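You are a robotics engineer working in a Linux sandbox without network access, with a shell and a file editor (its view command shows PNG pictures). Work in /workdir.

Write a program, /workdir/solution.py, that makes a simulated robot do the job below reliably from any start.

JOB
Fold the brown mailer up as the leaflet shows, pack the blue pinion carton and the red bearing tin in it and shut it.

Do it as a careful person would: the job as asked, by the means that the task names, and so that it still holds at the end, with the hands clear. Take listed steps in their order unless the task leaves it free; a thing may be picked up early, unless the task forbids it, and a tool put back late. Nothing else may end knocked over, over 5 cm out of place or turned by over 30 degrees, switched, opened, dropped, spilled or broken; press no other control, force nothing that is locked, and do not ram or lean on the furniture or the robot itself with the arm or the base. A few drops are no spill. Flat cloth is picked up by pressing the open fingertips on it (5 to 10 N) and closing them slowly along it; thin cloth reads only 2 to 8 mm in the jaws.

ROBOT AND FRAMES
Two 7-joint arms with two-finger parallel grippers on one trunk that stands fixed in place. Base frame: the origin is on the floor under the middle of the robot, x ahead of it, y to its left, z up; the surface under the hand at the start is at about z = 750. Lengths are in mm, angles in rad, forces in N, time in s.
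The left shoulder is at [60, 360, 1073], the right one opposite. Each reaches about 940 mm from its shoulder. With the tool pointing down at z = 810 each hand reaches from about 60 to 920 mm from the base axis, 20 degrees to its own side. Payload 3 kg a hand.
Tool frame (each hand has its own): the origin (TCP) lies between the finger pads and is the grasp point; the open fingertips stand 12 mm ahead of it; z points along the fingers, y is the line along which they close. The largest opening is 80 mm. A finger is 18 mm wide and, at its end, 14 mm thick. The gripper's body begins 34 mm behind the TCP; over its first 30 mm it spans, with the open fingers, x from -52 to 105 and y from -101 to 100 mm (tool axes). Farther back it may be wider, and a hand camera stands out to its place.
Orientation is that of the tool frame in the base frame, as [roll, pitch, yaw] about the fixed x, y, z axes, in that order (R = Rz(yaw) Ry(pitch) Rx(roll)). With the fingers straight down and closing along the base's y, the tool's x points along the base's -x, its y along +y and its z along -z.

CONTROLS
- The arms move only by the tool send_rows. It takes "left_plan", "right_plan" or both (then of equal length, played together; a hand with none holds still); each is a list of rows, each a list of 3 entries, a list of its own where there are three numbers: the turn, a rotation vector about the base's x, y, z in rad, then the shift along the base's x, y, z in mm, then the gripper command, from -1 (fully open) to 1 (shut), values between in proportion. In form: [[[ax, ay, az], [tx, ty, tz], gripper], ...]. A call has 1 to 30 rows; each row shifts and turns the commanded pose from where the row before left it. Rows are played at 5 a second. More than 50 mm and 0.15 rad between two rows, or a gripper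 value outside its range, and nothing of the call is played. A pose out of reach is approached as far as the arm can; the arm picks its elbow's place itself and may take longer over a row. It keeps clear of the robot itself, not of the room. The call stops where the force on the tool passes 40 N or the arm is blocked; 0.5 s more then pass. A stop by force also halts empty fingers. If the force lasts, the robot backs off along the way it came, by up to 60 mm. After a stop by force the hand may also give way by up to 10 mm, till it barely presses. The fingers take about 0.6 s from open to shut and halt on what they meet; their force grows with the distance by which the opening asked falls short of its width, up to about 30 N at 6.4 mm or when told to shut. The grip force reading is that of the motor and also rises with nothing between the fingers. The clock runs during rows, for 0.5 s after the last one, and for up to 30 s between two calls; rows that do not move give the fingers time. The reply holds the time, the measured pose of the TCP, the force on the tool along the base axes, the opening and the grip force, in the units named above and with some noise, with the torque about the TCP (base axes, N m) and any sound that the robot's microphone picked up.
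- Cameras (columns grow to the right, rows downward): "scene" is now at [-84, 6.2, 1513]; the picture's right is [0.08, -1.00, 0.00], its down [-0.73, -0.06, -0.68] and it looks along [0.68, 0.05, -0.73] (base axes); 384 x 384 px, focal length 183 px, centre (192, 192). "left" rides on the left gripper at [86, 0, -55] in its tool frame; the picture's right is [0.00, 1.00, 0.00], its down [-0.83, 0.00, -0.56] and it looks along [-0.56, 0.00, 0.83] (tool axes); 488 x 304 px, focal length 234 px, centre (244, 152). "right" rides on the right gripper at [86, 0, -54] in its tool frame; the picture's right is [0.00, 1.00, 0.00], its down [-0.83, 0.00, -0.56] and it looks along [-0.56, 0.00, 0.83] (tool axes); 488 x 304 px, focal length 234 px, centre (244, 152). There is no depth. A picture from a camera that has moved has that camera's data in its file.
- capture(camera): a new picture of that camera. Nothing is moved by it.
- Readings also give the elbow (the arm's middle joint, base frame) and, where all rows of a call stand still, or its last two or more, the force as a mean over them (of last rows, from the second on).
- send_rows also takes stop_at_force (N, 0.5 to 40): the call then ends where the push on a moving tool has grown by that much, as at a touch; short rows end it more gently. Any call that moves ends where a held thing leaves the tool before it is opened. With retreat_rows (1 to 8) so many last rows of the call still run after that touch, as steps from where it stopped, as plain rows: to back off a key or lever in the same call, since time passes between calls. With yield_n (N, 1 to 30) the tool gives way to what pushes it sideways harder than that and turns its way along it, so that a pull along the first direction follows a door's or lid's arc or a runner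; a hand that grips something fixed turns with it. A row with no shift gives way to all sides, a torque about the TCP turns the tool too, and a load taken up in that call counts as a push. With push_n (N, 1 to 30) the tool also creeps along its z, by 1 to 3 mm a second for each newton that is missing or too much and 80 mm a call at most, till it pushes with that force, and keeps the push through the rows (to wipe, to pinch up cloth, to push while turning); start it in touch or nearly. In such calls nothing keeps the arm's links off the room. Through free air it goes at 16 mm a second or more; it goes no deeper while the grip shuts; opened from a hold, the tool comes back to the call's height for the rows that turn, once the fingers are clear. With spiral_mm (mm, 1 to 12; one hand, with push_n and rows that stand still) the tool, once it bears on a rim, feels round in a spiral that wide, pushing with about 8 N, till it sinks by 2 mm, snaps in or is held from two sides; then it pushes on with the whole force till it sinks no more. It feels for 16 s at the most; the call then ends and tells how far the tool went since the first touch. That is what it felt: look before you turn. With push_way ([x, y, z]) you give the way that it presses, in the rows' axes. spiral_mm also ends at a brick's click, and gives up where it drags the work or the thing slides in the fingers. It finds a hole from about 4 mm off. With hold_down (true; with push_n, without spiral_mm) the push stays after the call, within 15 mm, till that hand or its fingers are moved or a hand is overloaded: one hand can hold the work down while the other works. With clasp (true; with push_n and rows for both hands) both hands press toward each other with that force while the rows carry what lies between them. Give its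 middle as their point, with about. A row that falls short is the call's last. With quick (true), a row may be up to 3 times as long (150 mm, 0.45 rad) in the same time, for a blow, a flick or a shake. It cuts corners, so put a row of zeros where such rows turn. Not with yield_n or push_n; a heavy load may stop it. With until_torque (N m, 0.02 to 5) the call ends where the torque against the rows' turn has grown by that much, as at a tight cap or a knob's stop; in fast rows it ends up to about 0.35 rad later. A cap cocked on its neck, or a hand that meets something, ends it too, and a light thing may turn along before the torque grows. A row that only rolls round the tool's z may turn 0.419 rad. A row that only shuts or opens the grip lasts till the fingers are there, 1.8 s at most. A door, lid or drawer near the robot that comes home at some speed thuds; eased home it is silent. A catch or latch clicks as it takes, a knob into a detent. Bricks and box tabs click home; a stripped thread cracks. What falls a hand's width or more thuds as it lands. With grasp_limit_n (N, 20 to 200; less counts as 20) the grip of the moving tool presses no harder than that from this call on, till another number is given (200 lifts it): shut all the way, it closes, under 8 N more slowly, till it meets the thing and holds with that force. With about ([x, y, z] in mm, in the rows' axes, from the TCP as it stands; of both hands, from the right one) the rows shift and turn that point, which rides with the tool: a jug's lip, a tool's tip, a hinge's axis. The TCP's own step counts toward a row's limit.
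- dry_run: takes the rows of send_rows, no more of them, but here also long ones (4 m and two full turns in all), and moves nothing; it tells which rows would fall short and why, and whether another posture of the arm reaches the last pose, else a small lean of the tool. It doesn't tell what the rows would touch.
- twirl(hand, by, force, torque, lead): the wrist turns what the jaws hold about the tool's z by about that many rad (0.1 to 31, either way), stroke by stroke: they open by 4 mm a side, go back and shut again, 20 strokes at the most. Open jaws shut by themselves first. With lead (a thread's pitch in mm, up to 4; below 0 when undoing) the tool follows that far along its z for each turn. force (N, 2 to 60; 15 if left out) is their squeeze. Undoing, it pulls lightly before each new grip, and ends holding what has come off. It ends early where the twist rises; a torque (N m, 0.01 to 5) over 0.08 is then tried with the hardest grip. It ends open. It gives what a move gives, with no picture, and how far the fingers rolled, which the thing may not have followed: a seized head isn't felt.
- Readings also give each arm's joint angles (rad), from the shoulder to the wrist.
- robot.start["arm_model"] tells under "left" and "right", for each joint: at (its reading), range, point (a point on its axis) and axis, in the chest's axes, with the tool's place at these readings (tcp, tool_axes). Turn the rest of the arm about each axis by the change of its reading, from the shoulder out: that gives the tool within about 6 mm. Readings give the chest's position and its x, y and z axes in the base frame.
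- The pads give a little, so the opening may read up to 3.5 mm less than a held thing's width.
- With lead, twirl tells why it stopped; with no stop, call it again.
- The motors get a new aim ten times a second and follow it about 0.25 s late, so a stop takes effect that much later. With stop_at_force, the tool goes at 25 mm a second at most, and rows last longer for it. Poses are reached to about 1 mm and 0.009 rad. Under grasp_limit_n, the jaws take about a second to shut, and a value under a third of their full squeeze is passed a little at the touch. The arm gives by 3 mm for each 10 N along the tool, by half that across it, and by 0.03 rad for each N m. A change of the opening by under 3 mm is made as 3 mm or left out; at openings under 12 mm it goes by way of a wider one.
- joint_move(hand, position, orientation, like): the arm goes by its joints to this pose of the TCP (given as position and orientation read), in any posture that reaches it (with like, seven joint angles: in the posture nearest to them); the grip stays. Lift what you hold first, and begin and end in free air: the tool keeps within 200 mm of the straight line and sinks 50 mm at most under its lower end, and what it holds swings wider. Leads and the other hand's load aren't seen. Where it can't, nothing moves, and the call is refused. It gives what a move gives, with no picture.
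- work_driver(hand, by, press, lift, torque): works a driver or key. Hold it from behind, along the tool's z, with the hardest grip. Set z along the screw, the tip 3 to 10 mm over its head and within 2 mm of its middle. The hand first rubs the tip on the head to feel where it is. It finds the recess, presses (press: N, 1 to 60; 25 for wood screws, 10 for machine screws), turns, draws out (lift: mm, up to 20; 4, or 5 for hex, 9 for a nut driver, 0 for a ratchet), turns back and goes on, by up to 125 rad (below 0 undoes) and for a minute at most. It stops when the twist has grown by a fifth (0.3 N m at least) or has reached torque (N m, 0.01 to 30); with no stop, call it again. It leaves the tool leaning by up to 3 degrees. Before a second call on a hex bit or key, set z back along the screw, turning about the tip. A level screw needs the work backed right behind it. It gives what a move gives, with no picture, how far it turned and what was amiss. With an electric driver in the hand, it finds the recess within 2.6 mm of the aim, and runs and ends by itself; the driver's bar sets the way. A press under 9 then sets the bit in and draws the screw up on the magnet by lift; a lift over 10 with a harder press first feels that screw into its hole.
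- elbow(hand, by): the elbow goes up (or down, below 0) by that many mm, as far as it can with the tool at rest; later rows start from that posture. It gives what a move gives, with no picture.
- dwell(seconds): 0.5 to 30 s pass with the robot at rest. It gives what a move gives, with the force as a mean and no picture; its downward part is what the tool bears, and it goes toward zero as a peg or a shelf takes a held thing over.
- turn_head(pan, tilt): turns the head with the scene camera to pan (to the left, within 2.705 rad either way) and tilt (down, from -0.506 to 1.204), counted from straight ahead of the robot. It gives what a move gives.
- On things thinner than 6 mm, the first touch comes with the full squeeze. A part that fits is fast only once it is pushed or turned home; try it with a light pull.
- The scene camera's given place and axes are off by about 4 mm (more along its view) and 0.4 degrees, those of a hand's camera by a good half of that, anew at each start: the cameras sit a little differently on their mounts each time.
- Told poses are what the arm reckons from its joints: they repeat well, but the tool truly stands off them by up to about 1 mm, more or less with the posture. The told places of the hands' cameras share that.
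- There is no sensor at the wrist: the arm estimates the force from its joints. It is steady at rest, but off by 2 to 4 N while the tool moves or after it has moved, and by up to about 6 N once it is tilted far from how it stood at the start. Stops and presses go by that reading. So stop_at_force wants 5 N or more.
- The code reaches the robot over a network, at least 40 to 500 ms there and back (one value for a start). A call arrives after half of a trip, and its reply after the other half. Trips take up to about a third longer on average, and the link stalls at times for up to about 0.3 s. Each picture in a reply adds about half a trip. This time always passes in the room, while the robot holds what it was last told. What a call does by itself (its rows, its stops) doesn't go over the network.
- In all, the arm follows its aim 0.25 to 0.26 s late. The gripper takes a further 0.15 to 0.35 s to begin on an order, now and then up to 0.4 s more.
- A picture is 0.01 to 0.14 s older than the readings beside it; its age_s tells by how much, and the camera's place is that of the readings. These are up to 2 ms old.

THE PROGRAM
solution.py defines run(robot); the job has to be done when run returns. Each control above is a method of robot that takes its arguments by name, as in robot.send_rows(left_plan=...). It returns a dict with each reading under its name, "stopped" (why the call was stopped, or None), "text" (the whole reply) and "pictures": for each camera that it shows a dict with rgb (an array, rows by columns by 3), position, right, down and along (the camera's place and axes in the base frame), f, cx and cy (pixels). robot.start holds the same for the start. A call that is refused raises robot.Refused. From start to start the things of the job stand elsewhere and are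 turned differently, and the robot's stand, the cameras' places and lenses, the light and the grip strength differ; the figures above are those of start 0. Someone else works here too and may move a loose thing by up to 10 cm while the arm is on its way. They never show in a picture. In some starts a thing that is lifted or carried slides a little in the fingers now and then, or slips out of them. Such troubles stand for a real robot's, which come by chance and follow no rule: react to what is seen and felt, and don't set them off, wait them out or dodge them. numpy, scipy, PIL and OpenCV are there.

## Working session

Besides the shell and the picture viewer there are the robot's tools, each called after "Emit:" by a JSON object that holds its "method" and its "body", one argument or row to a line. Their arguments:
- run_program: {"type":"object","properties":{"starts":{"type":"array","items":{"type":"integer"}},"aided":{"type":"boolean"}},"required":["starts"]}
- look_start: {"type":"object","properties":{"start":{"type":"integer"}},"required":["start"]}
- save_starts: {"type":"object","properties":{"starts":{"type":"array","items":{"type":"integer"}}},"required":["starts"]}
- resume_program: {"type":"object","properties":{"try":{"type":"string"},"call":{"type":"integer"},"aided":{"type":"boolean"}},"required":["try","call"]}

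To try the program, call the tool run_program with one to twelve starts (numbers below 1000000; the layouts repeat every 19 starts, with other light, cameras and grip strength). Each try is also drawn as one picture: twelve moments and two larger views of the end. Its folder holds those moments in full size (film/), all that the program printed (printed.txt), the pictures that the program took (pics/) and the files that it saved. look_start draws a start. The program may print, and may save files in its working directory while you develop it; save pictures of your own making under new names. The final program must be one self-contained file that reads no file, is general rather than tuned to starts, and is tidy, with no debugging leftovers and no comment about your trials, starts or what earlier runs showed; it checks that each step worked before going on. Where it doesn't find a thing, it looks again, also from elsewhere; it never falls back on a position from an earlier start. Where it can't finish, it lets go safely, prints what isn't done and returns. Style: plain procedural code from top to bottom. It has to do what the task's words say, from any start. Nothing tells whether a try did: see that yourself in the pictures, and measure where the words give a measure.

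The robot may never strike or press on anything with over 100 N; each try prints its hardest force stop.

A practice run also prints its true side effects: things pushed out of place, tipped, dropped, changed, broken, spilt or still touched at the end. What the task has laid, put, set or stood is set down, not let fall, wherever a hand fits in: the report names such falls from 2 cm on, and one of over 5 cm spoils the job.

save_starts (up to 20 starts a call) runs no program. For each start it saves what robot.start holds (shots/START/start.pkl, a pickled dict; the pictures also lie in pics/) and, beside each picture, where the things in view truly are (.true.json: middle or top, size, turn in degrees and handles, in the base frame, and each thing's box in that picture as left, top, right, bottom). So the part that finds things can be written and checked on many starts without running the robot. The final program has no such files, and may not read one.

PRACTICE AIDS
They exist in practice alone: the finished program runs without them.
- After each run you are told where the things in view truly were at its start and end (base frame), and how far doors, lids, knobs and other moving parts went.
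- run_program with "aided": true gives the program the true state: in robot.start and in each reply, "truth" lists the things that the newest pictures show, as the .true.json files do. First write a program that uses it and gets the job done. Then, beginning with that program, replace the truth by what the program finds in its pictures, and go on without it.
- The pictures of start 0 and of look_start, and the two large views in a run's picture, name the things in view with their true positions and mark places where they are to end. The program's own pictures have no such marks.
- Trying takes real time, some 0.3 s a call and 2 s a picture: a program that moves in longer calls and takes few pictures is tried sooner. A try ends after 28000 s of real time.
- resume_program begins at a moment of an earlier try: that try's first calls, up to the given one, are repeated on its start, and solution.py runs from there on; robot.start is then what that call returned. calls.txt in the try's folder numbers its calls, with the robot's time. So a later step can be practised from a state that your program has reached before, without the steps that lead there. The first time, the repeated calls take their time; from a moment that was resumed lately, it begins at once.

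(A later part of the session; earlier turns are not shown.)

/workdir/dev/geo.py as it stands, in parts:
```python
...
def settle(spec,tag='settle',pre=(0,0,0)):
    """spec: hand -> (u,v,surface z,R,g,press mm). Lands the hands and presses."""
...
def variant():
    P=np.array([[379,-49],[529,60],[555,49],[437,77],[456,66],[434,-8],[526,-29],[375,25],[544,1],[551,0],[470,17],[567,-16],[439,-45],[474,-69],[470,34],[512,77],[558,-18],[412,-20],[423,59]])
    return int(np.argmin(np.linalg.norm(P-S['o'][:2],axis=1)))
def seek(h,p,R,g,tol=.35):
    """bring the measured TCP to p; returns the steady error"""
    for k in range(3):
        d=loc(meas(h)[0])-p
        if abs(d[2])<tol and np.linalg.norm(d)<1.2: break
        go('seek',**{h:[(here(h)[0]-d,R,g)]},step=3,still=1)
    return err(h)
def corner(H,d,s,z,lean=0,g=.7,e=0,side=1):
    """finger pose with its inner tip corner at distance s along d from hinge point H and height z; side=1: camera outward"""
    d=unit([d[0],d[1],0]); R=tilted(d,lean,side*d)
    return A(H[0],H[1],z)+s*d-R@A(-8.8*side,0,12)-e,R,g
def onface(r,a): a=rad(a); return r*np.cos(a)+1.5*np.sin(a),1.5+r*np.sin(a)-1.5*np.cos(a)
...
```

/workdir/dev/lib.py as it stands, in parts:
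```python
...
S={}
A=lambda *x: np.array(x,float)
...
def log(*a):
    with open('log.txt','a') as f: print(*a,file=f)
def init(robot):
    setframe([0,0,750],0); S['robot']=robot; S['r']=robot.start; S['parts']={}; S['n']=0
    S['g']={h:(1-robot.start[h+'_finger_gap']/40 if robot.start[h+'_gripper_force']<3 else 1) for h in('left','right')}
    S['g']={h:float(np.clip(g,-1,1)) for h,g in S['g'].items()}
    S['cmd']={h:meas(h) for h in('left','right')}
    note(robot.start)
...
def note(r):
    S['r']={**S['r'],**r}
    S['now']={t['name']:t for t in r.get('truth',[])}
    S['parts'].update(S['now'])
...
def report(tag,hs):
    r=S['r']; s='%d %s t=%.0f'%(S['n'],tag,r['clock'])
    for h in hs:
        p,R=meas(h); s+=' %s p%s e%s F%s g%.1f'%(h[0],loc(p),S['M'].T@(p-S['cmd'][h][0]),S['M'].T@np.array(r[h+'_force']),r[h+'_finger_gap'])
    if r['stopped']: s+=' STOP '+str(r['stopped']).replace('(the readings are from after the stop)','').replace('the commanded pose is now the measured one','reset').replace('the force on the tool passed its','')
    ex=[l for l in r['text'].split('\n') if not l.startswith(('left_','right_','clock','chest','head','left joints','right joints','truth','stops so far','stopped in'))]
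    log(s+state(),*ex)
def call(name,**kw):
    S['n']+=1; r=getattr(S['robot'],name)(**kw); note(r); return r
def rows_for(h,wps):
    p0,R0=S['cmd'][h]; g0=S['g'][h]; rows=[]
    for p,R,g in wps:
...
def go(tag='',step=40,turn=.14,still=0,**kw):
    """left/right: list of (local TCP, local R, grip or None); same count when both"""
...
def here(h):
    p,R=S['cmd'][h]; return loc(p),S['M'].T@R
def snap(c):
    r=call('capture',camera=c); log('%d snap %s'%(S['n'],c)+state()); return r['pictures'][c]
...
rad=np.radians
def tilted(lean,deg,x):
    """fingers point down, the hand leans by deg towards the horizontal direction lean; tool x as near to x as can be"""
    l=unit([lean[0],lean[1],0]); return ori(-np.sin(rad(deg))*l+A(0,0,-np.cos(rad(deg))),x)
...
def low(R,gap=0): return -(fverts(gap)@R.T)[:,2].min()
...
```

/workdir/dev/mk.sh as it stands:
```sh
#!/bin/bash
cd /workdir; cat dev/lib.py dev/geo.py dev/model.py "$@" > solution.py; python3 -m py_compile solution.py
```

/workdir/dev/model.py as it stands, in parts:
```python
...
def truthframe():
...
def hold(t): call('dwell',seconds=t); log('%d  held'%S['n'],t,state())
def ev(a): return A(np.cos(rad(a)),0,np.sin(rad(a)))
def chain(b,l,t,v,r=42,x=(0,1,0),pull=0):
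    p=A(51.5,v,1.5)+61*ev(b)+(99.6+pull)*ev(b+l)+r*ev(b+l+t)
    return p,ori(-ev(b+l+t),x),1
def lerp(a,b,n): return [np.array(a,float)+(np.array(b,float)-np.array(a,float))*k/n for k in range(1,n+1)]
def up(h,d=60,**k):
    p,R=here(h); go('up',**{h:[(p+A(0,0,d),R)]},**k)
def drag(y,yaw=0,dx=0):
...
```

View /workdir/runs/018_start5/film.png

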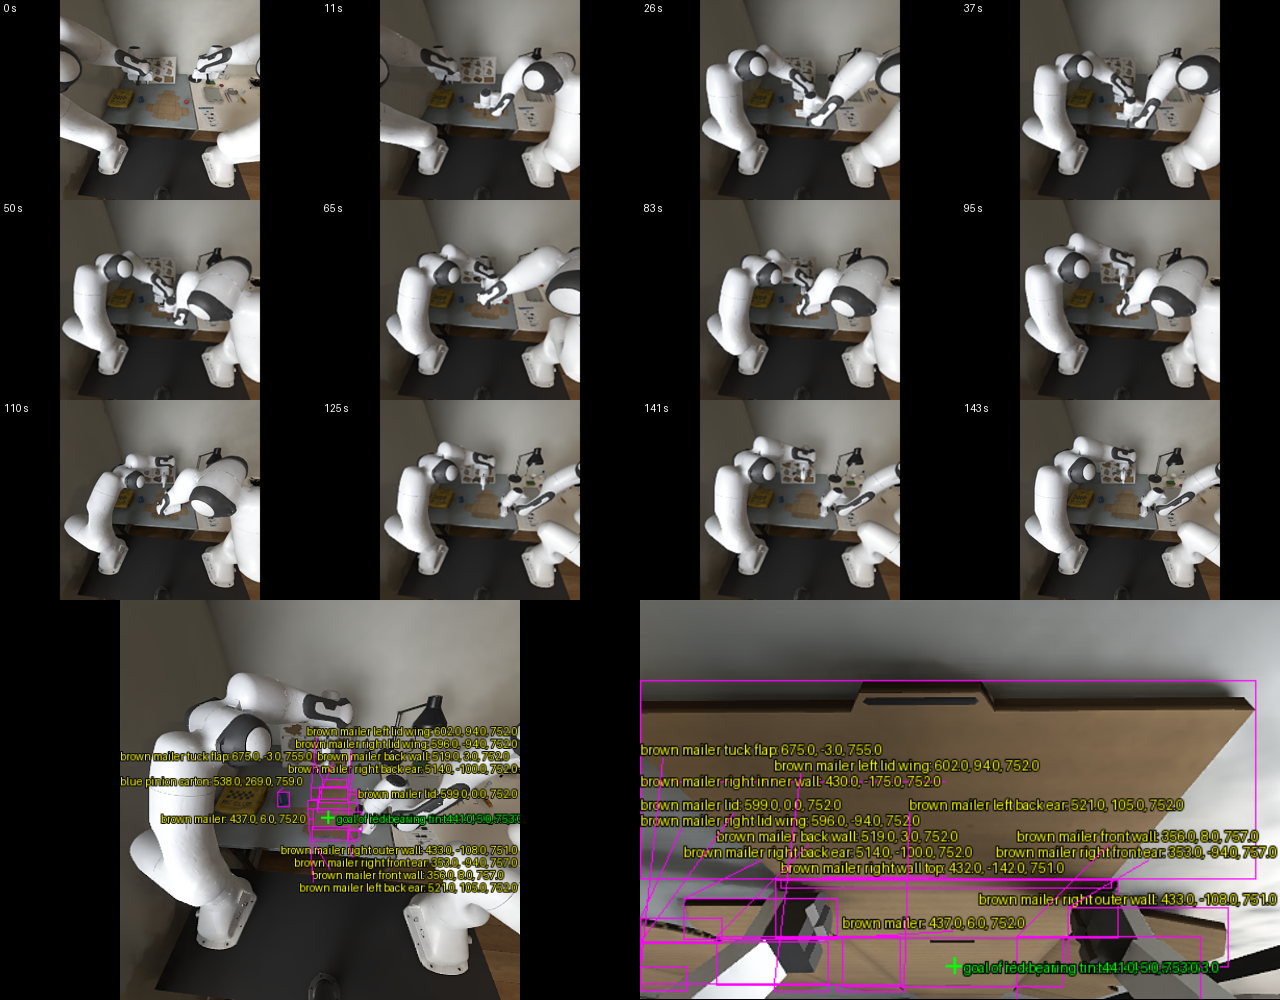

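```bash
cd /workdir && python3 - <<'E'
s=open('dev/lib.py').read()
s=s.replace("    S['n']+=1; r=getattr(S['robot'],name)(**kw); note(r); return r","""    S['n']+=1; r=getattr(S['robot'],name)(**kw); note(r)
    with open('calls.jsonl','a') as f: print(json.dumps({'n':S['n'],'name':name,'kw':kw,**{k:v for k,v in r.items() if k.startswith(('left_','right_'))}},default=list),file=f)
    return r""")
s=s.replace("ex=[l for l","ex=[l[l.find('(row'):][:60] if 'out of reach' in l else l for l")
open('dev/lib.py','w').write(s)
E
cat >> dev/model.py <<'E'
def force(h): return S['M'].T@np.array(S['r'][h+'_force'])
def pry(h,H,d,r0,R,g,c,aend=68):
    """c: the point of the hand (tool axes) that takes the edge"""
    d3=A(*d,0); e=0
    P=lambda s,z:(A(*H,z)+s*d3-R@c-e,R,g)
    z0=1.0+(R@c)[2]+low(R,40*(1-g))
    p=P(r0+4,z0)[0]
    go('over',**{h:[(p+A(0,0,30),R,g),(p+A(0,0,2.5),R,g)]},still=1)
    e=seek(h,p,R,g)
    def bite(s,want):
        for k in range(3):
            go('bite',**{h:[P(s,z0)]},step=2.5,still=1); f=force(h)@d3
            if f>want-2: break
            s-=min(3,(want-f)/2)
        return s
    r=bite(r0-3.5,7.5)
    go('lift',**{h:[P(r*np.cos(rad(a)),z0+r*np.sin(rad(a))) for a in [2,4,7,10,14,18,22,26]]},step=9,still=2)
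    go('again',**{h:[P(r0+5,z0+r*np.sin(rad(26))),P(r0+5,z0+5),P(r0+5,z0+.5)]},step=10,still=1)
    r=bite(r0-3,6)/np.cos(rad(8))
    go('raise',**{h:[P(r*np.cos(rad(a)),max(z0,r0*np.sin(rad(a))-7)) for a in np.linspace(10,aend,11)]},step=9)
    return e+(r0-3.5-r)*d3*0
E
cat > dev/s1.py <<'E'

V=tilted([-1,0],0,[-1,0,0])
def front_wall():
    g=.7
    Hd=tilted([1,0],20,[1,0,0])
    go('pre',right=[(A(-60,-100,100),V,g),(A(-125,-30,60),V,g)],left=[(A(100,200,150),tilted([1,0],5,[0,1,0]),-1),(A(35,10,60),Hd,-1)]); snap('right')
    for h in('left','right'):
        log(h,S['r'][h+'_elbow']); call('elbow',hand=h,by=-60); log(h,S['r'][h+'_elbow'])
    settle({'left':(35,10,3,Hd,-1,10)},pre=(-2,0,0))
    H,d,r0=(-51.5,-25),(-1,0),60.5
    e=pry('right',H,d,r0,V,g,A(-8.8,0,12))
    Q=lambda a,r=42: corner(H,d,*onface(r,a),lean=20,e=e)
    go('fold',right=[Q(a) for a in np.linspace(85,170,8)],step=12)
    hold(5)
    go('back',right=[Q(a) for a in np.linspace(170,90,4)]+[corner(H,d,25,50,lean=20,e=e),corner(H,d,40,110,lean=20,e=e)],step=20,still=2)
    up('left',60)
def tuck_grip(v):
    g=-1; R=tilted([1,0],2.4,[0,1,0])
    e=pry('left',(212.1,v),(1,0),55,R,g,A(0,40,12))
    pad=lambda u,z:(A(u,v,z)-R@A(0,40,12)-e,R,g)
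    p,R2,_=chain(0,0,85,v)
    go('in',left=[pad(222,40),pad(222,17)],step=8)
    go('shut',left=[(p-e,R2,1)],step=4,still=4)
    return e
E
sed -i 's/def chain(b,l,t,v,r=42/def chain(b,l,t,v,r=27/' dev/model.py
cat > dev/e10.py <<'E'

def run(robot):
    init(robot); truthframe(); var=variant()
    drag({5:5,12:0,13:-20,16:-10,17:-20}.get(var,0))
    front_wall()
    go('pre',left=[(A(230,42,120),tilted([1,0],2,[0,1,0]),-1)],right=[(A(-15,-30,120),V,-.6)]); snap('left'); truthframe()
    Hd=tilted([-1,0],5,[-1,0,0])
    settle({'right':(-15,-30,3,Hd,-.6,8)},pre=(1,0,0))
    v=42; e=tuck_grip(v)
    def path(tag,keys,n=6,**k):
        """keys: back wall, lid, direction of the tuck, pull"""
        W=[]
        for a,b in zip(keys,keys[1:]):
            for q in lerp(a,b,n):
                p,R,g=chain(q[0],q[1],q[2]-q[0]-q[1],v,pull=q[3] if len(q)>3 else 0); W.append((p-e,R,g))
        return go(tag,left=W,step=20,**k)
    path('up',[(0,0,85),(0,20,85),(40,22,80)])
    path('up',[(40,22,80),(70,20,62)]); hold(4)
    path('down',[(70,20,62,0),(25,15,85,0),(13,0,85,1)],still=2)
    path('flip',[(13,0,85,1),(20,-12,85,0),(45,-40,80,0)],n=4)
    path('z',[(45,-40,80),(80,-55,70)],n=4)
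    snap('scene')
    path('z',[(80,-55,70),(115,-65,60)],n=4)
    up('right',110)
    Hs=tilted([0,-1],18,[0,-1,0])
    go('pre',right=[(A(-60,-200,150),V,-1),(A(0,-170,100),Hs,-1)])
    settle({'right':(0,-140,3,Hs,-1,9)})
    lam={5:-95,12:-120,13:-145}.get(var,-95)
    path('over',[(115,-65,60),(150,-80,70),(168,-95,75)],n=4); hold(5)
    k=(168,-95,75)
    if lam<-95: k=(150,lam,70); path('more',[(168,-95,75),k],n=5); hold(5)
    path('back',[k,(125,.8*lam,75),(92,.555*lam,75)],n=4,still=2)
    p,R=here('left')
    go('open',left=[(p,R,0)],still=3)
    go('off',left=[(p-50*R[:,2],R,0)],still=3)
    snap('scene'); snap('left')
E
dev/mk.sh dev/s1.py dev/e10.py; python3 dev/mock.py 5 13 2>&1 | tail -8
```

```text
5 calls 102 time 177
   CLEAR arms call 60 gap 19  60 raise t=89 r p[-78.6 -25.   61.1] e[0. 
13 calls 104 time 196
   CLEAR arms call 60 gap 24  60 raise t=100 r p[-78.6 -25.   61.1] e[0.
```

```bash
cd /workdir; ls; ls dev runs; wc -l dev/*.py; cat dev/mk.sh dev/l.sh
```

```text
__pycache__
dev
m.png
m2.png
m3.png
pics
rect.py
runs
shots
solution.py
start0
t1.py
t2.py
dev:
arm.py
e1.py
e10.py
e11.py
e12.py
e2.py
e3.py
e4.py
e5.py
e6.py
e7.py
e8.py
e9.py
geo.py
l.sh
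lay.py
lib.py
mk.sh
mock.py
model.py
mont.py
poses.json
s1.py

runs:
002_start0
003_start5
004_start5
005_start5
006_start5
007_start5
008_start5
009_start12
009_start5
010_start5
011_start12
011_start5
012_start12
012_start13
012_start16
012_start5
013_start0
014_start12
014_start13
014_start5
015_start12
015_start13
015_start5
016_start12
016_start13
016_start5
017_start5
018_start12
018_start13
018_start5
   46 dev/arm.py
   26 dev/e1.py
   36 dev/e10.py
   44 dev/e11.py
   25 dev/e12.py
   26 dev/e2.py
   18 dev/e3.py
   18 dev/e4.py
   34 dev/e5.py
   33 dev/e6.py
   34 dev/e7.py
   38 dev/e8.py
   50 dev/e9.py
   61 dev/geo.py
   25 dev/lay.py
  123 dev/lib.py
   39 dev/mock.py
   61 dev/model.py
   14 dev/mont.py
   24 dev/s1.py
  775 total
#!/bin/bash
cd /workdir; cat dev/lib.py dev/geo.py dev/model.py "$@" > solution.py; python3 -m py_compile solution.py
#!/bin/bash
# l.sh run start [regex]
f=$(ls -d /workdir/runs/$(printf %03d $1)_start$2)/log.txt
grep -vE " (pre|above|settle|seek|over) t=" $f | grep -E "${3:-.}" | sed -E 's/ +/ /g; s/\[ /[/g; s/ \]/]/g; s/ e\[[^]]*\]//g; s/\.[0-9]([] ])/\1/g' | cut -c1-170
```

```bash
cd /workdir; cat dev/lib.py dev/geo.py
```

```text
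import numpy as np, json, pickle
from scipy.spatial.transform import Rotation as Rot
np.set_printoptions(precision=1,suppress=True,linewidth=200)
S={}
A=lambda *x: np.array(x,float)
def unit(v):
    v=np.array(v,float); return v/np.linalg.norm(v)
def log(*a):
    with open('log.txt','a') as f: print(*a,file=f)
def init(robot):
    setframe([0,0,750],0); S['robot']=robot; S['r']=robot.start; S['parts']={}; S['n']=0
    S['g']={h:(1-robot.start[h+'_finger_gap']/40 if robot.start[h+'_gripper_force']<3 else 1) for h in('left','right')}
    S['g']={h:float(np.clip(g,-1,1)) for h,g in S['g'].items()}
    S['cmd']={h:meas(h) for h in('left','right')}
    note(robot.start)
def setframe(o,yaw):
    c,s=np.cos(yaw),np.sin(yaw); S['o']=np.array(o,float); S['M']=np.array([[c,-s,0],[s,c,0],[0,0,1]])
def note(r):
    S['r']={**S['r'],**r}
    S['now']={t['name']:t for t in r.get('truth',[])}
    S['parts'].update(S['now'])
def meas(h):
    r=S['r']; return np.array(r[h+'_position']), Rot.from_euler('xyz',r[h+'_orientation']).as_matrix()
def loc(p): return S['M'].T@(np.array(p)-S['o'])
def wor(p): return S['M']@np.array(p,float)+S['o']
def ori(z,x):
    z=unit(z); x=np.array(x,float); x=unit(x-z*(x@z)); return np.stack([x,np.cross(z,x),z],1)
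SHORT={'front wall':'F','back wall':'B','left front ear':'lfe','right front ear':'rfe','left back ear':'lbe','right back ear':'rbe','left outer wall':'lO','left wall top':'lT','left inner wall':'lI','right outer wall':'rO','right wall top':'rT','right inner wall':'rI','lid':'Lid','tuck flap':'tuck','left lid wing':'lw','right lid wing':'rw'}
def state():
    s=''
    for k,v in SHORT.items():
        t=S['now'].get('brown mailer '+k)
        if t and abs(t['now'])>0.5: s+=' %s=%.0f'%(v,t['now'])
    t=S['now'].get('brown mailer')
    if t: s+=' | %.0f %.0f %.0f y%.0f t%s'%(*loc(t['centre']),t['yaw']+90-np.degrees(np.arctan2(S['M'][1,0],S['M'][0,0])),t['tilt'])
    return s
def report(tag,hs):
    r=S['r']; s='%d %s t=%.0f'%(S['n'],tag,r['clock'])
    for h in hs:
        p,R=meas(h); s+=' %s p%s e%s F%s g%.1f'%(h[0],loc(p),S['M'].T@(p-S['cmd'][h][0]),S['M'].T@np.array(r[h+'_force']),r[h+'_finger_gap'])
    if r['stopped']: s+=' STOP '+str(r['stopped']).replace('(the readings are from after the stop)','').replace('the commanded pose is now the measured one','reset').replace('the force on the tool passed its','')
    ex=[l[l.find('(row'):][:60] if 'out of reach' in l else l for l in r['text'].split('\n') if not l.startswith(('left_','right_','clock','chest','head','left joints','right joints','truth','stops so far','stopped in'))]
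    log(s+state(),*ex)
def call(name,**kw):
    S['n']+=1; r=getattr(S['robot'],name)(**kw); note(r)
    with open('calls.jsonl','a') as f: print(json.dumps({'n':S['n'],'name':name,'kw':kw,**{k:v for k,v in r.items() if k.startswith(('left_','right_'))}},default=list),file=f)
    return r
def rows_for(h,wps):
    p0,R0=S['cmd'][h]; g0=S['g'][h]; rows=[]
    for p,R,g in wps:
        rows.append([[float(x) for x in Rot.from_matrix(R@R0.T).as_rotvec()],[float(x) for x in p-p0],float(g)]); p0,R0=p,R
    return rows
def go(tag='',step=40,turn=.14,still=0,**kw):
    """left/right: list of (local TCP, local R, grip or None); same count when both"""
    plans={h:kw.pop(h) for h in('left','right') if h in kw}
    cur={h:(*S['cmd'][h],S['g'][h]) for h in plans}; out={h:[] for h in plans}
    for i in range(max(len(v) for v in plans.values())):
        tg={}
        for h,v in plans.items():
            w=v[min(i,len(v)-1)]
            tg[h]=(wor(w[0]),S['M']@w[1],w[2] if len(w)>2 and w[2] is not None else cur[h][2])
        rv={h:Rot.from_matrix(tg[h][1]@cur[h][1].T).as_rotvec() for h in plans}
        n=max(int(max(np.linalg.norm(tg[h][0]-cur[h][0])/step,np.linalg.norm(rv[h])/turn))+1 for h in plans)
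        for h in plans:
            for k in range(1,n+1):
                out[h].append((cur[h][0]+(tg[h][0]-cur[h][0])*k/n,Rot.from_rotvec(rv[h]*k/n).as_matrix()@cur[h][1],tg[h][2]))
        cur=tg
    for h in plans: out[h]+=[out[h][-1]]*still
    N=len(out[h])
    if S.get('check',True):
        w=99
        for i in sorted(set(list(range(0,N,2))+[N-1])):
            q=[out[k][i] if k in out else (*S['cmd'][k],S['g'][k]) for k in('left','right')]
            w=min(w,clearance(*q))
        if w<12: log('   CLEARANCE',tag,w)
        if w<3: raise RuntimeError('hands would meet at '+tag)
    for i in range(0,N,30):
        r=call('send_rows',**{h+'_plan':rows_for(h,out[h][i:i+30]) for h in plans},**kw)
        for h in plans:
            p,R,g=out[h][i:i+30][-1]; S['cmd'][h]=(p,R); S['g'][h]=g
        report(tag,list(plans))
        if r['stopped'] or 'push_n' in kw:
            for h in (('left','right') if r['stopped'] and 'limit' in r['stopped'] else plans): S['cmd'][h]=meas(h)
        if 'out of reach' in r['text']:
            for h in plans:
                if h+' hand out of reach' in r['text']: S['cmd'][h]=meas(h)
            break
        if r['stopped']: break
    return r
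def here(h):
    p,R=S['cmd'][h]; return loc(p),S['M'].T@R
def snap(c):
    r=call('capture',camera=c); log('%d snap %s'%(S['n'],c)+state()); return r['pictures'][c]
CT=np.array([[0,1,0],[-.826,0,-.5636],[-.5636,0,.826]]).T
def campose(pos,at,down):
    al=unit(np.array(at,float)-pos); d=np.array(down,float); d=unit(d-al*(d@al))
    R=np.stack([np.cross(d,al),d,al],1)@CT.T
    u,_,vt=np.linalg.svd(R);R=u@vt
    return np.array(pos,float)-R@A(86,0,-55),R
MODEL={'':(0,0),'back wall':(51.5,0),'front wall':(-51.5,0),'left back ear':(82.8,80),'left front ear':(-82.8,80),'right back ear':(82.8,-80),'right front ear':(-82.8,-80),'left inner wall':(0,151.1),'right inner wall':(0,-151.1),'left lid wing':(160.6,72),'right lid wing':(160.6,-72),'left outer wall':(0,83.2),'right outer wall':(0,-83.2),'left wall top':(0,144.2),'right wall top':(0,-144.2),'lid':(112.5,0),'tuck flap':(212.1,0)}
def truthframe():
    m=[];w=[]
    for k,v in MODEL.items():
        t=S['parts'].get(('brown mailer '+k).strip())
        if t: m.append(complex(*v)); w.append(complex(*t.get('pivot',t['centre'])[:2]))
    m=np.array(m);w=np.array(w); a=np.angle(np.sum((w-w.mean())*np.conj(m-m.mean()))); o=w.mean()-m.mean()*np.exp(1j*a)
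    setframe([o.real,o.imag,750],a); log('frame',o.real,o.imag,a)
def tip(p,R): return np.array(p,float)-12*R[:,2],R
rad=np.radians
def tilted(lean,deg,x):
    """fingers point down, the hand leans by deg towards the horizontal direction lean; tool x as near to x as can be"""
    l=unit([lean[0],lean[1],0]); return ori(-np.sin(rad(deg))*l+A(0,0,-np.cos(rad(deg))),x)
def fverts(gap):
    return np.array([[sx*x,sy*(gap/2+y),z] for sx in(1,-1) for sy in(1,-1) for y in(0,14) for x,z in((8.8,12),)])
def low(R,gap=0): return -(fverts(gap)@R.T)[:,2].min()
def err(h): return S['M'].T@(meas(h)[0]-S['cmd'][h][0])
def land(h,u,v,z,R,g,press):
    gap=40*(1-g); l=low(R,gap)
    go('above',**{h:[(A(u,v,z+l+30),R,g),(A(u,v,z+l+3.5),R,g)]},still=2)
    e=err(h)
    go('land',**{h:[(A(u,v,z+l-press)-e,R,g)]},step=1,still=2)
    log('   contact z err',loc(meas(h)[0])[2]-l-z)
    return e,loc(meas(h)[0])[2]

from scipy.spatial import cKDTree, ConvexHull
def _surf(v,d=6):
    v=np.array(v,float); out=[]
    for t in v[ConvexHull(v).simplices]:
        n=int(max(np.linalg.norm(t[i]-t[i-1]) for i in range(3))/d)+1
        out+=[t[0]+(t[1]-t[0])*i/n+(t[2]-t[0])*j/n for i in range(n+1) for j in range(n+1-i)]
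    return np.unique(np.round(np.array(out)/4)*4,axis=0)
def _cyl(r,z0,z1): return [[r*np.cos(a),r*np.sin(a),z] for a in np.arange(12)*np.pi/6 for z in(z0,z1)]
BODYV=[[[sx*x,sy*y,z] for sx in(1,-1) for sy in(1,-1) for x,y,z in((20,60,-34),(16,100,-34),(20,103,-44),(32,60,-64),(22,103,-95),(32,50,-100))],
  [[93+a,b,-60+c] for a in(-18,18) for b in(-15,15) for c in(-18,18)],[[x,y,z+c] for x,z in((30,-88),(90,-62)) for y in(-6,6) for c in(-6,6)],
  _cyl(46,-105,-265),_cyl(40,-115,-150)+[[62,62,-115],[62,62,-150],[62,-62,-115],[62,-62,-150]]]
BODY=np.vstack([_surf(v) for v in BODYV])
FINGV=[[x*sx,y,z] for sx in(1,-1) for x,y,z in((8.8,0,12),(8.8,14,12),(10.5,0,-34),(10.5,26,-34),(10.5,26,-26))]
FING=_surf(FINGV,4)
def handpts(p,R,g):
    f=FING+A(0,20*(1-g),0); return np.vstack([BODY,f,f*A(1,-1,1)])@R.T+p
def clearance(a,b):
    return cKDTree(handpts(*a)).query(handpts(*b),distance_upper_bound=60)[0].min()
def settle(spec,tag='settle',pre=(0,0,0)):
    """spec: hand -> (u,v,surface z,R,g,press mm). Lands the hands and presses."""
    hs=list(spec); T={h:A(s[0],s[1],s[2]+low(s[3],40*(1-s[4]))) for h,s in spec.items()}
    go('above',**{h:[(T[h]+A(0,0,25),spec[h][3],spec[h][4]),(T[h]+A(0,0,3),spec[h][3],spec[h][4])] for h in hs},still=2)
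    e={h:err(h) for h in hs}
    for k in range(4):
        r=go(tag,**{h:[(T[h]-e[h]-A(0,0,min(1.5,spec[h][5])),spec[h][3],spec[h][4])] for h in hs},step=.7)
        if not r['stopped']: break
        for h in hs: e[h]=e[h]*0
    if max(s[5] for s in spec.values())>1.5:
        go('press',**{h:[(T[h]-e[h]-A(0,0,spec[h][5])+A(*pre),spec[h][3],spec[h][4])] for h in hs},step=2)
    return e
def variant():
    P=np.array([[379,-49],[529,60],[555,49],[437,77],[456,66],[434,-8],[526,-29],[375,25],[544,1],[551,0],[470,17],[567,-16],[439,-45],[474,-69],[470,34],[512,77],[558,-18],[412,-20],[423,59]])
    return int(np.argmin(np.linalg.norm(P-S['o'][:2],axis=1)))
def seek(h,p,R,g,tol=.35):
    """bring the measured TCP to p; returns the steady error"""
    for k in range(3):
        d=loc(meas(h)[0])-p
        if abs(d[2])<tol and np.linalg.norm(d)<1.2: break
        go('seek',**{h:[(here(h)[0]-d,R,g)]},step=3,still=1)
    return err(h)
def corner(H,d,s,z,lean=0,g=.7,e=0,side=1):
    """finger pose with its inner tip corner at distance s along d from hinge point H and height z; side=1: camera outward"""
    d=unit([d[0],d[1],0]); R=tilted(d,lean,side*d)
    return A(H[0],H[1],z)+s*d-R@A(-8.8*side,0,12)-e,R,g
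def onface(r,a): a=rad(a); return r*np.cos(a)+1.5*np.sin(a),1.5+r*np.sin(a)-1.5*np.cos(a)
def ang(n): 
    t=S['now'].get('brown mailer '+n); return t['now'] if t else None
def edge_lift(h,H,d,r0,z0,amax=50,bite=6,g=.7):
    p,R,_=corner(H,d,r0+3,z0+1.2,g=g)
    go('over',**{h:[(p+A(0,0,30),R,g),(p+A(0,0,2.5),R,g)]},still=1)
    e=seek(h,p,R,g)
    r=r0-bite
    go('bite',**{h:[corner(H,d,r,z0+1.2,g=g,e=e)]},step=2,still=1)
    go('lift',**{h:[corner(H,d,(r+max(0,a-20)/10)*np.cos(rad(a)),z0+1.2+r*np.sin(rad(a)),g=g,e=e) for a in [2,4,7,10,14,19,25,31,37,43,amax]]},step=9)
    return e
def catch(H,d,r0,e,g=.7,a0=50,aend=65):
    W=[corner(H,d,r0+4,r0*np.sin(rad(a0)),g=g,e=e),corner(H,d,r0+4,5,g=g,e=e)]
    for a in range(15,aend+1,10):
        s,z=onface(r0,a); W.append(corner(H,d,s,max(5,z-9),g=g,e=e))
    return W
```

```bash
cd /workdir; cat dev/model.py dev/s1.py dev/e10.py
```

```text
# name: (parent, hinge point, outward direction)
TREE={'F':('',(-51.5,0),(-1,0)),'B':('',(51.5,0),(1,0)),'Lid':('B',(112.5,0),(1,0)),'tuck':('Lid',(212.1,0),(1,0))}
for _n,_s in(('l',1),('r',-1)):
    TREE.update({_n+'fe':('F',(-82.8,80*_s),(0,_s)),_n+'be':('B',(82.8,80*_s),(0,_s)),_n+'O':('',(0,83.2*_s),(0,_s)),
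      _n+'T':(_n+'O',(0,144.2*_s),(0,_s)),_n+'I':(_n+'T',(0,151.1*_s),(0,_s)),_n+'w':('Lid',(160.6,72*_s),(0,_s))})
def fk(n,angles):
    if n=='': return np.eye(3),np.zeros(3)
    par,h,d=TREE[n]; R0,t0=fk(par,angles); h=A(*h,1.5)
    R=Rot.from_rotvec(np.cross(A(*d,0),A(0,0,1))*rad(angles.get(n,0))).as_matrix()
    return R0@R,R0@(h-R@h)+t0
def angles(): return {v:S['parts']['brown mailer '+k]['now'] for k,v in SHORT.items() if 'brown mailer '+k in S['parts']}
def truthframe():
    now={v:S['now']['brown mailer '+k] for k,v in SHORT.items() if 'brown mailer '+k in S['now']}
    an={k:t['now'] for k,t in now.items()}; m=[];w=[]
    def known(n): return n=='' or (n in an and known(TREE[n][0]))
    for k,t in now.items():
        if known(TREE[k][0]) and TREE[k][0] not in('Lid',):
            R,o=fk(TREE[k][0],an); m.append(complex(*(R@A(*TREE[k][1],1.5)+o)[:2])); w.append(complex(*t['pivot'][:2]))
    if 'brown mailer' in S['now']: m.append(0j); w.append(complex(*S['now']['brown mailer']['centre'][:2]))
    m=np.array(m);w=np.array(w); a=np.angle(np.sum((w-w.mean())*np.conj(m-m.mean()))); o=w.mean()-m.mean()*np.exp(1j*a)
    setframe([o.real,o.imag,750],a); log('frame %.1f %.1f %.1f n=%d res %.1f'%(o.real,o.imag,np.degrees(a),len(m),np.abs(m*np.exp(1j*a)+o-w).max()))
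def hold(t): call('dwell',seconds=t); log('%d  held'%S['n'],t,state())
def ev(a): return A(np.cos(rad(a)),0,np.sin(rad(a)))
def chain(b,l,t,v,r=27,x=(0,1,0),pull=0):
    p=A(51.5,v,1.5)+61*ev(b)+(99.6+pull)*ev(b+l)+r*ev(b+l+t)
    return p,ori(-ev(b+l+t),x),1
def lerp(a,b,n): return [np.array(a,float)+(np.array(b,float)-np.array(a,float))*k/n for k in range(1,n+1)]
def up(h,d=60,**k):
    p,R=here(h); go('up',**{h:[(p+A(0,0,d),R)]},**k)
def drag(y,yaw=0,dx=0):
    R=tilted([-1,0],12,[-1,0,0]); goal=[S['o'][0]+dx,y,750]
    go('pre',right=[(A(0,0,150),R,-1)],left=[(A(60,330,250),tilted([0,1],0,[-1,0,0]),.7)]); snap('right')
    for k in range(8):
        truthframe()
        if np.linalg.norm(S['o']-goal)<8 and abs(np.arctan2(S['M'][1,0],S['M'][0,0])-yaw)<.05: break
        settle({'right':(0,0,3,R,-1,2.2)})
        p,R=here('right'); setframe(goal,yaw)
        go('drag',right=[(p,R)],step=6,turn=.03)
        up('right',15)
def force(h): return S['M'].T@np.array(S['r'][h+'_force'])
def pry(h,H,d,r0,R,g,c,aend=68):
    """c: the point of the hand (tool axes) that takes the edge"""
    d3=A(*d,0); e=0
    P=lambda s,z:(A(*H,z)+s*d3-R@c-e,R,g)
    z0=1.0+(R@c)[2]+low(R,40*(1-g))
    p=P(r0+4,z0)[0]
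    go('over',**{h:[(p+A(0,0,30),R,g),(p+A(0,0,2.5),R,g)]},still=1)
    e=seek(h,p,R,g)
    def bite(s,want):
        for k in range(3):
            go('bite',**{h:[P(s,z0)]},step=2.5,still=1); f=force(h)@d3
            if f>want-2: break
            s-=min(3,(want-f)/2)
        return s
    r=bite(r0-3.5,7.5)
    go('lift',**{h:[P(r*np.cos(rad(a)),z0+r*np.sin(rad(a))) for a in [2,4,7,10,14,18,22,26]]},step=9,still=2)
    go('again',**{h:[P(r0+5,z0+r*np.sin(rad(26))),P(r0+5,z0+5),P(r0+5,z0+.5)]},step=10,still=1)
    r=bite(r0-3,6)/np.cos(rad(8))
    go('raise',**{h:[P(r*np.cos(rad(a)),max(z0,r0*np.sin(rad(a))-7)) for a in np.linspace(10,aend,11)]},step=9)
    return e+(r0-3.5-r)*d3*0

V=tilted([-1,0],0,[-1,0,0])
def front_wall():
    g=.7
    Hd=tilted([1,0],20,[1,0,0])
    go('pre',right=[(A(-60,-100,100),V,g),(A(-125,-30,60),V,g)],left=[(A(100,200,150),tilted([1,0],5,[0,1,0]),-1),(A(35,10,60),Hd,-1)]); snap('right')
    for h in('left','right'):
        log(h,S['r'][h+'_elbow']); call('elbow',hand=h,by=-60); log(h,S['r'][h+'_elbow'])
    settle({'left':(35,10,3,Hd,-1,10)},pre=(-2,0,0))
    H,d,r0=(-51.5,-25),(-1,0),60.5
    e=pry('right',H,d,r0,V,g,A(-8.8,0,12))
    Q=lambda a,r=42: corner(H,d,*onface(r,a),lean=20,e=e)
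    go('fold',right=[Q(a) for a in np.linspace(85,170,8)],step=12)
    hold(5)
    go('back',right=[Q(a) for a in np.linspace(170,90,4)]+[corner(H,d,25,50,lean=20,e=e),corner(H,d,40,110,lean=20,e=e)],step=20,still=2)
    up('left',60)
def tuck_grip(v):
    g=-1; R=tilted([1,0],2.4,[0,1,0])
    e=pry('left',(212.1,v),(1,0),55,R,g,A(0,40,12))
    pad=lambda u,z:(A(u,v,z)-R@A(0,40,12)-e,R,g)
    p,R2,_=chain(0,0,85,v)
    go('in',left=[pad(222,40),pad(222,17)],step=8)
    go('shut',left=[(p-e,R2,1)],step=4,still=4)
    return e

def run(robot):
    init(robot); truthframe(); var=variant()
    drag({5:5,12:0,13:-20,16:-10,17:-20}.get(var,0))
    front_wall()
    go('pre',left=[(A(230,42,120),tilted([1,0],2,[0,1,0]),-1)],right=[(A(-15,-30,120),V,-.6)]); snap('left'); truthframe()
    Hd=tilted([-1,0],5,[-1,0,0])
    settle({'right':(-15,-30,3,Hd,-.6,8)},pre=(1,0,0))
    v=42; e=tuck_grip(v)
    def path(tag,keys,n=6,**k):
        """keys: back wall, lid, direction of the tuck, pull"""
        W=[]
        for a,b in zip(keys,keys[1:]):
            for q in lerp(a,b,n):
                p,R,g=chain(q[0],q[1],q[2]-q[0]-q[1],v,pull=q[3] if len(q)>3 else 0); W.append((p-e,R,g))
        return go(tag,left=W,step=20,**k)
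    path('up',[(0,0,85),(0,20,85),(40,22,80)])
    path('up',[(40,22,80),(70,20,62)]); hold(4)
    path('down',[(70,20,62,0),(25,15,85,0),(13,0,85,1)],still=2)
    path('flip',[(13,0,85,1),(20,-12,85,0),(45,-40,80,0)],n=4)
    path('z',[(45,-40,80),(80,-55,70)],n=4)
    snap('scene')
    path('z',[(80,-55,70),(115,-65,60)],n=4)
    up('right',110)
    Hs=tilted([0,-1],18,[0,-1,0])
    go('pre',right=[(A(-60,-200,150),V,-1),(A(0,-170,100),Hs,-1)])
    settle({'right':(0,-140,3,Hs,-1,9)})
    lam={5:-95,12:-120,13:-145}.get(var,-95)
    path('over',[(115,-65,60),(150,-80,70),(168,-95,75)],n=4); hold(5)
    k=(168,-95,75)
    if lam<-95: k=(150,lam,70); path('more',[(168,-95,75),k],n=5); hold(5)
    path('back',[k,(125,.8*lam,75),(92,.555*lam,75)],n=4,still=2)
    p,R=here('left')
    go('open',left=[(p,R,0)],still=3)
    go('off',left=[(p-50*R[:,2],R,0)],still=3)
    snap('scene'); snap('left')
```

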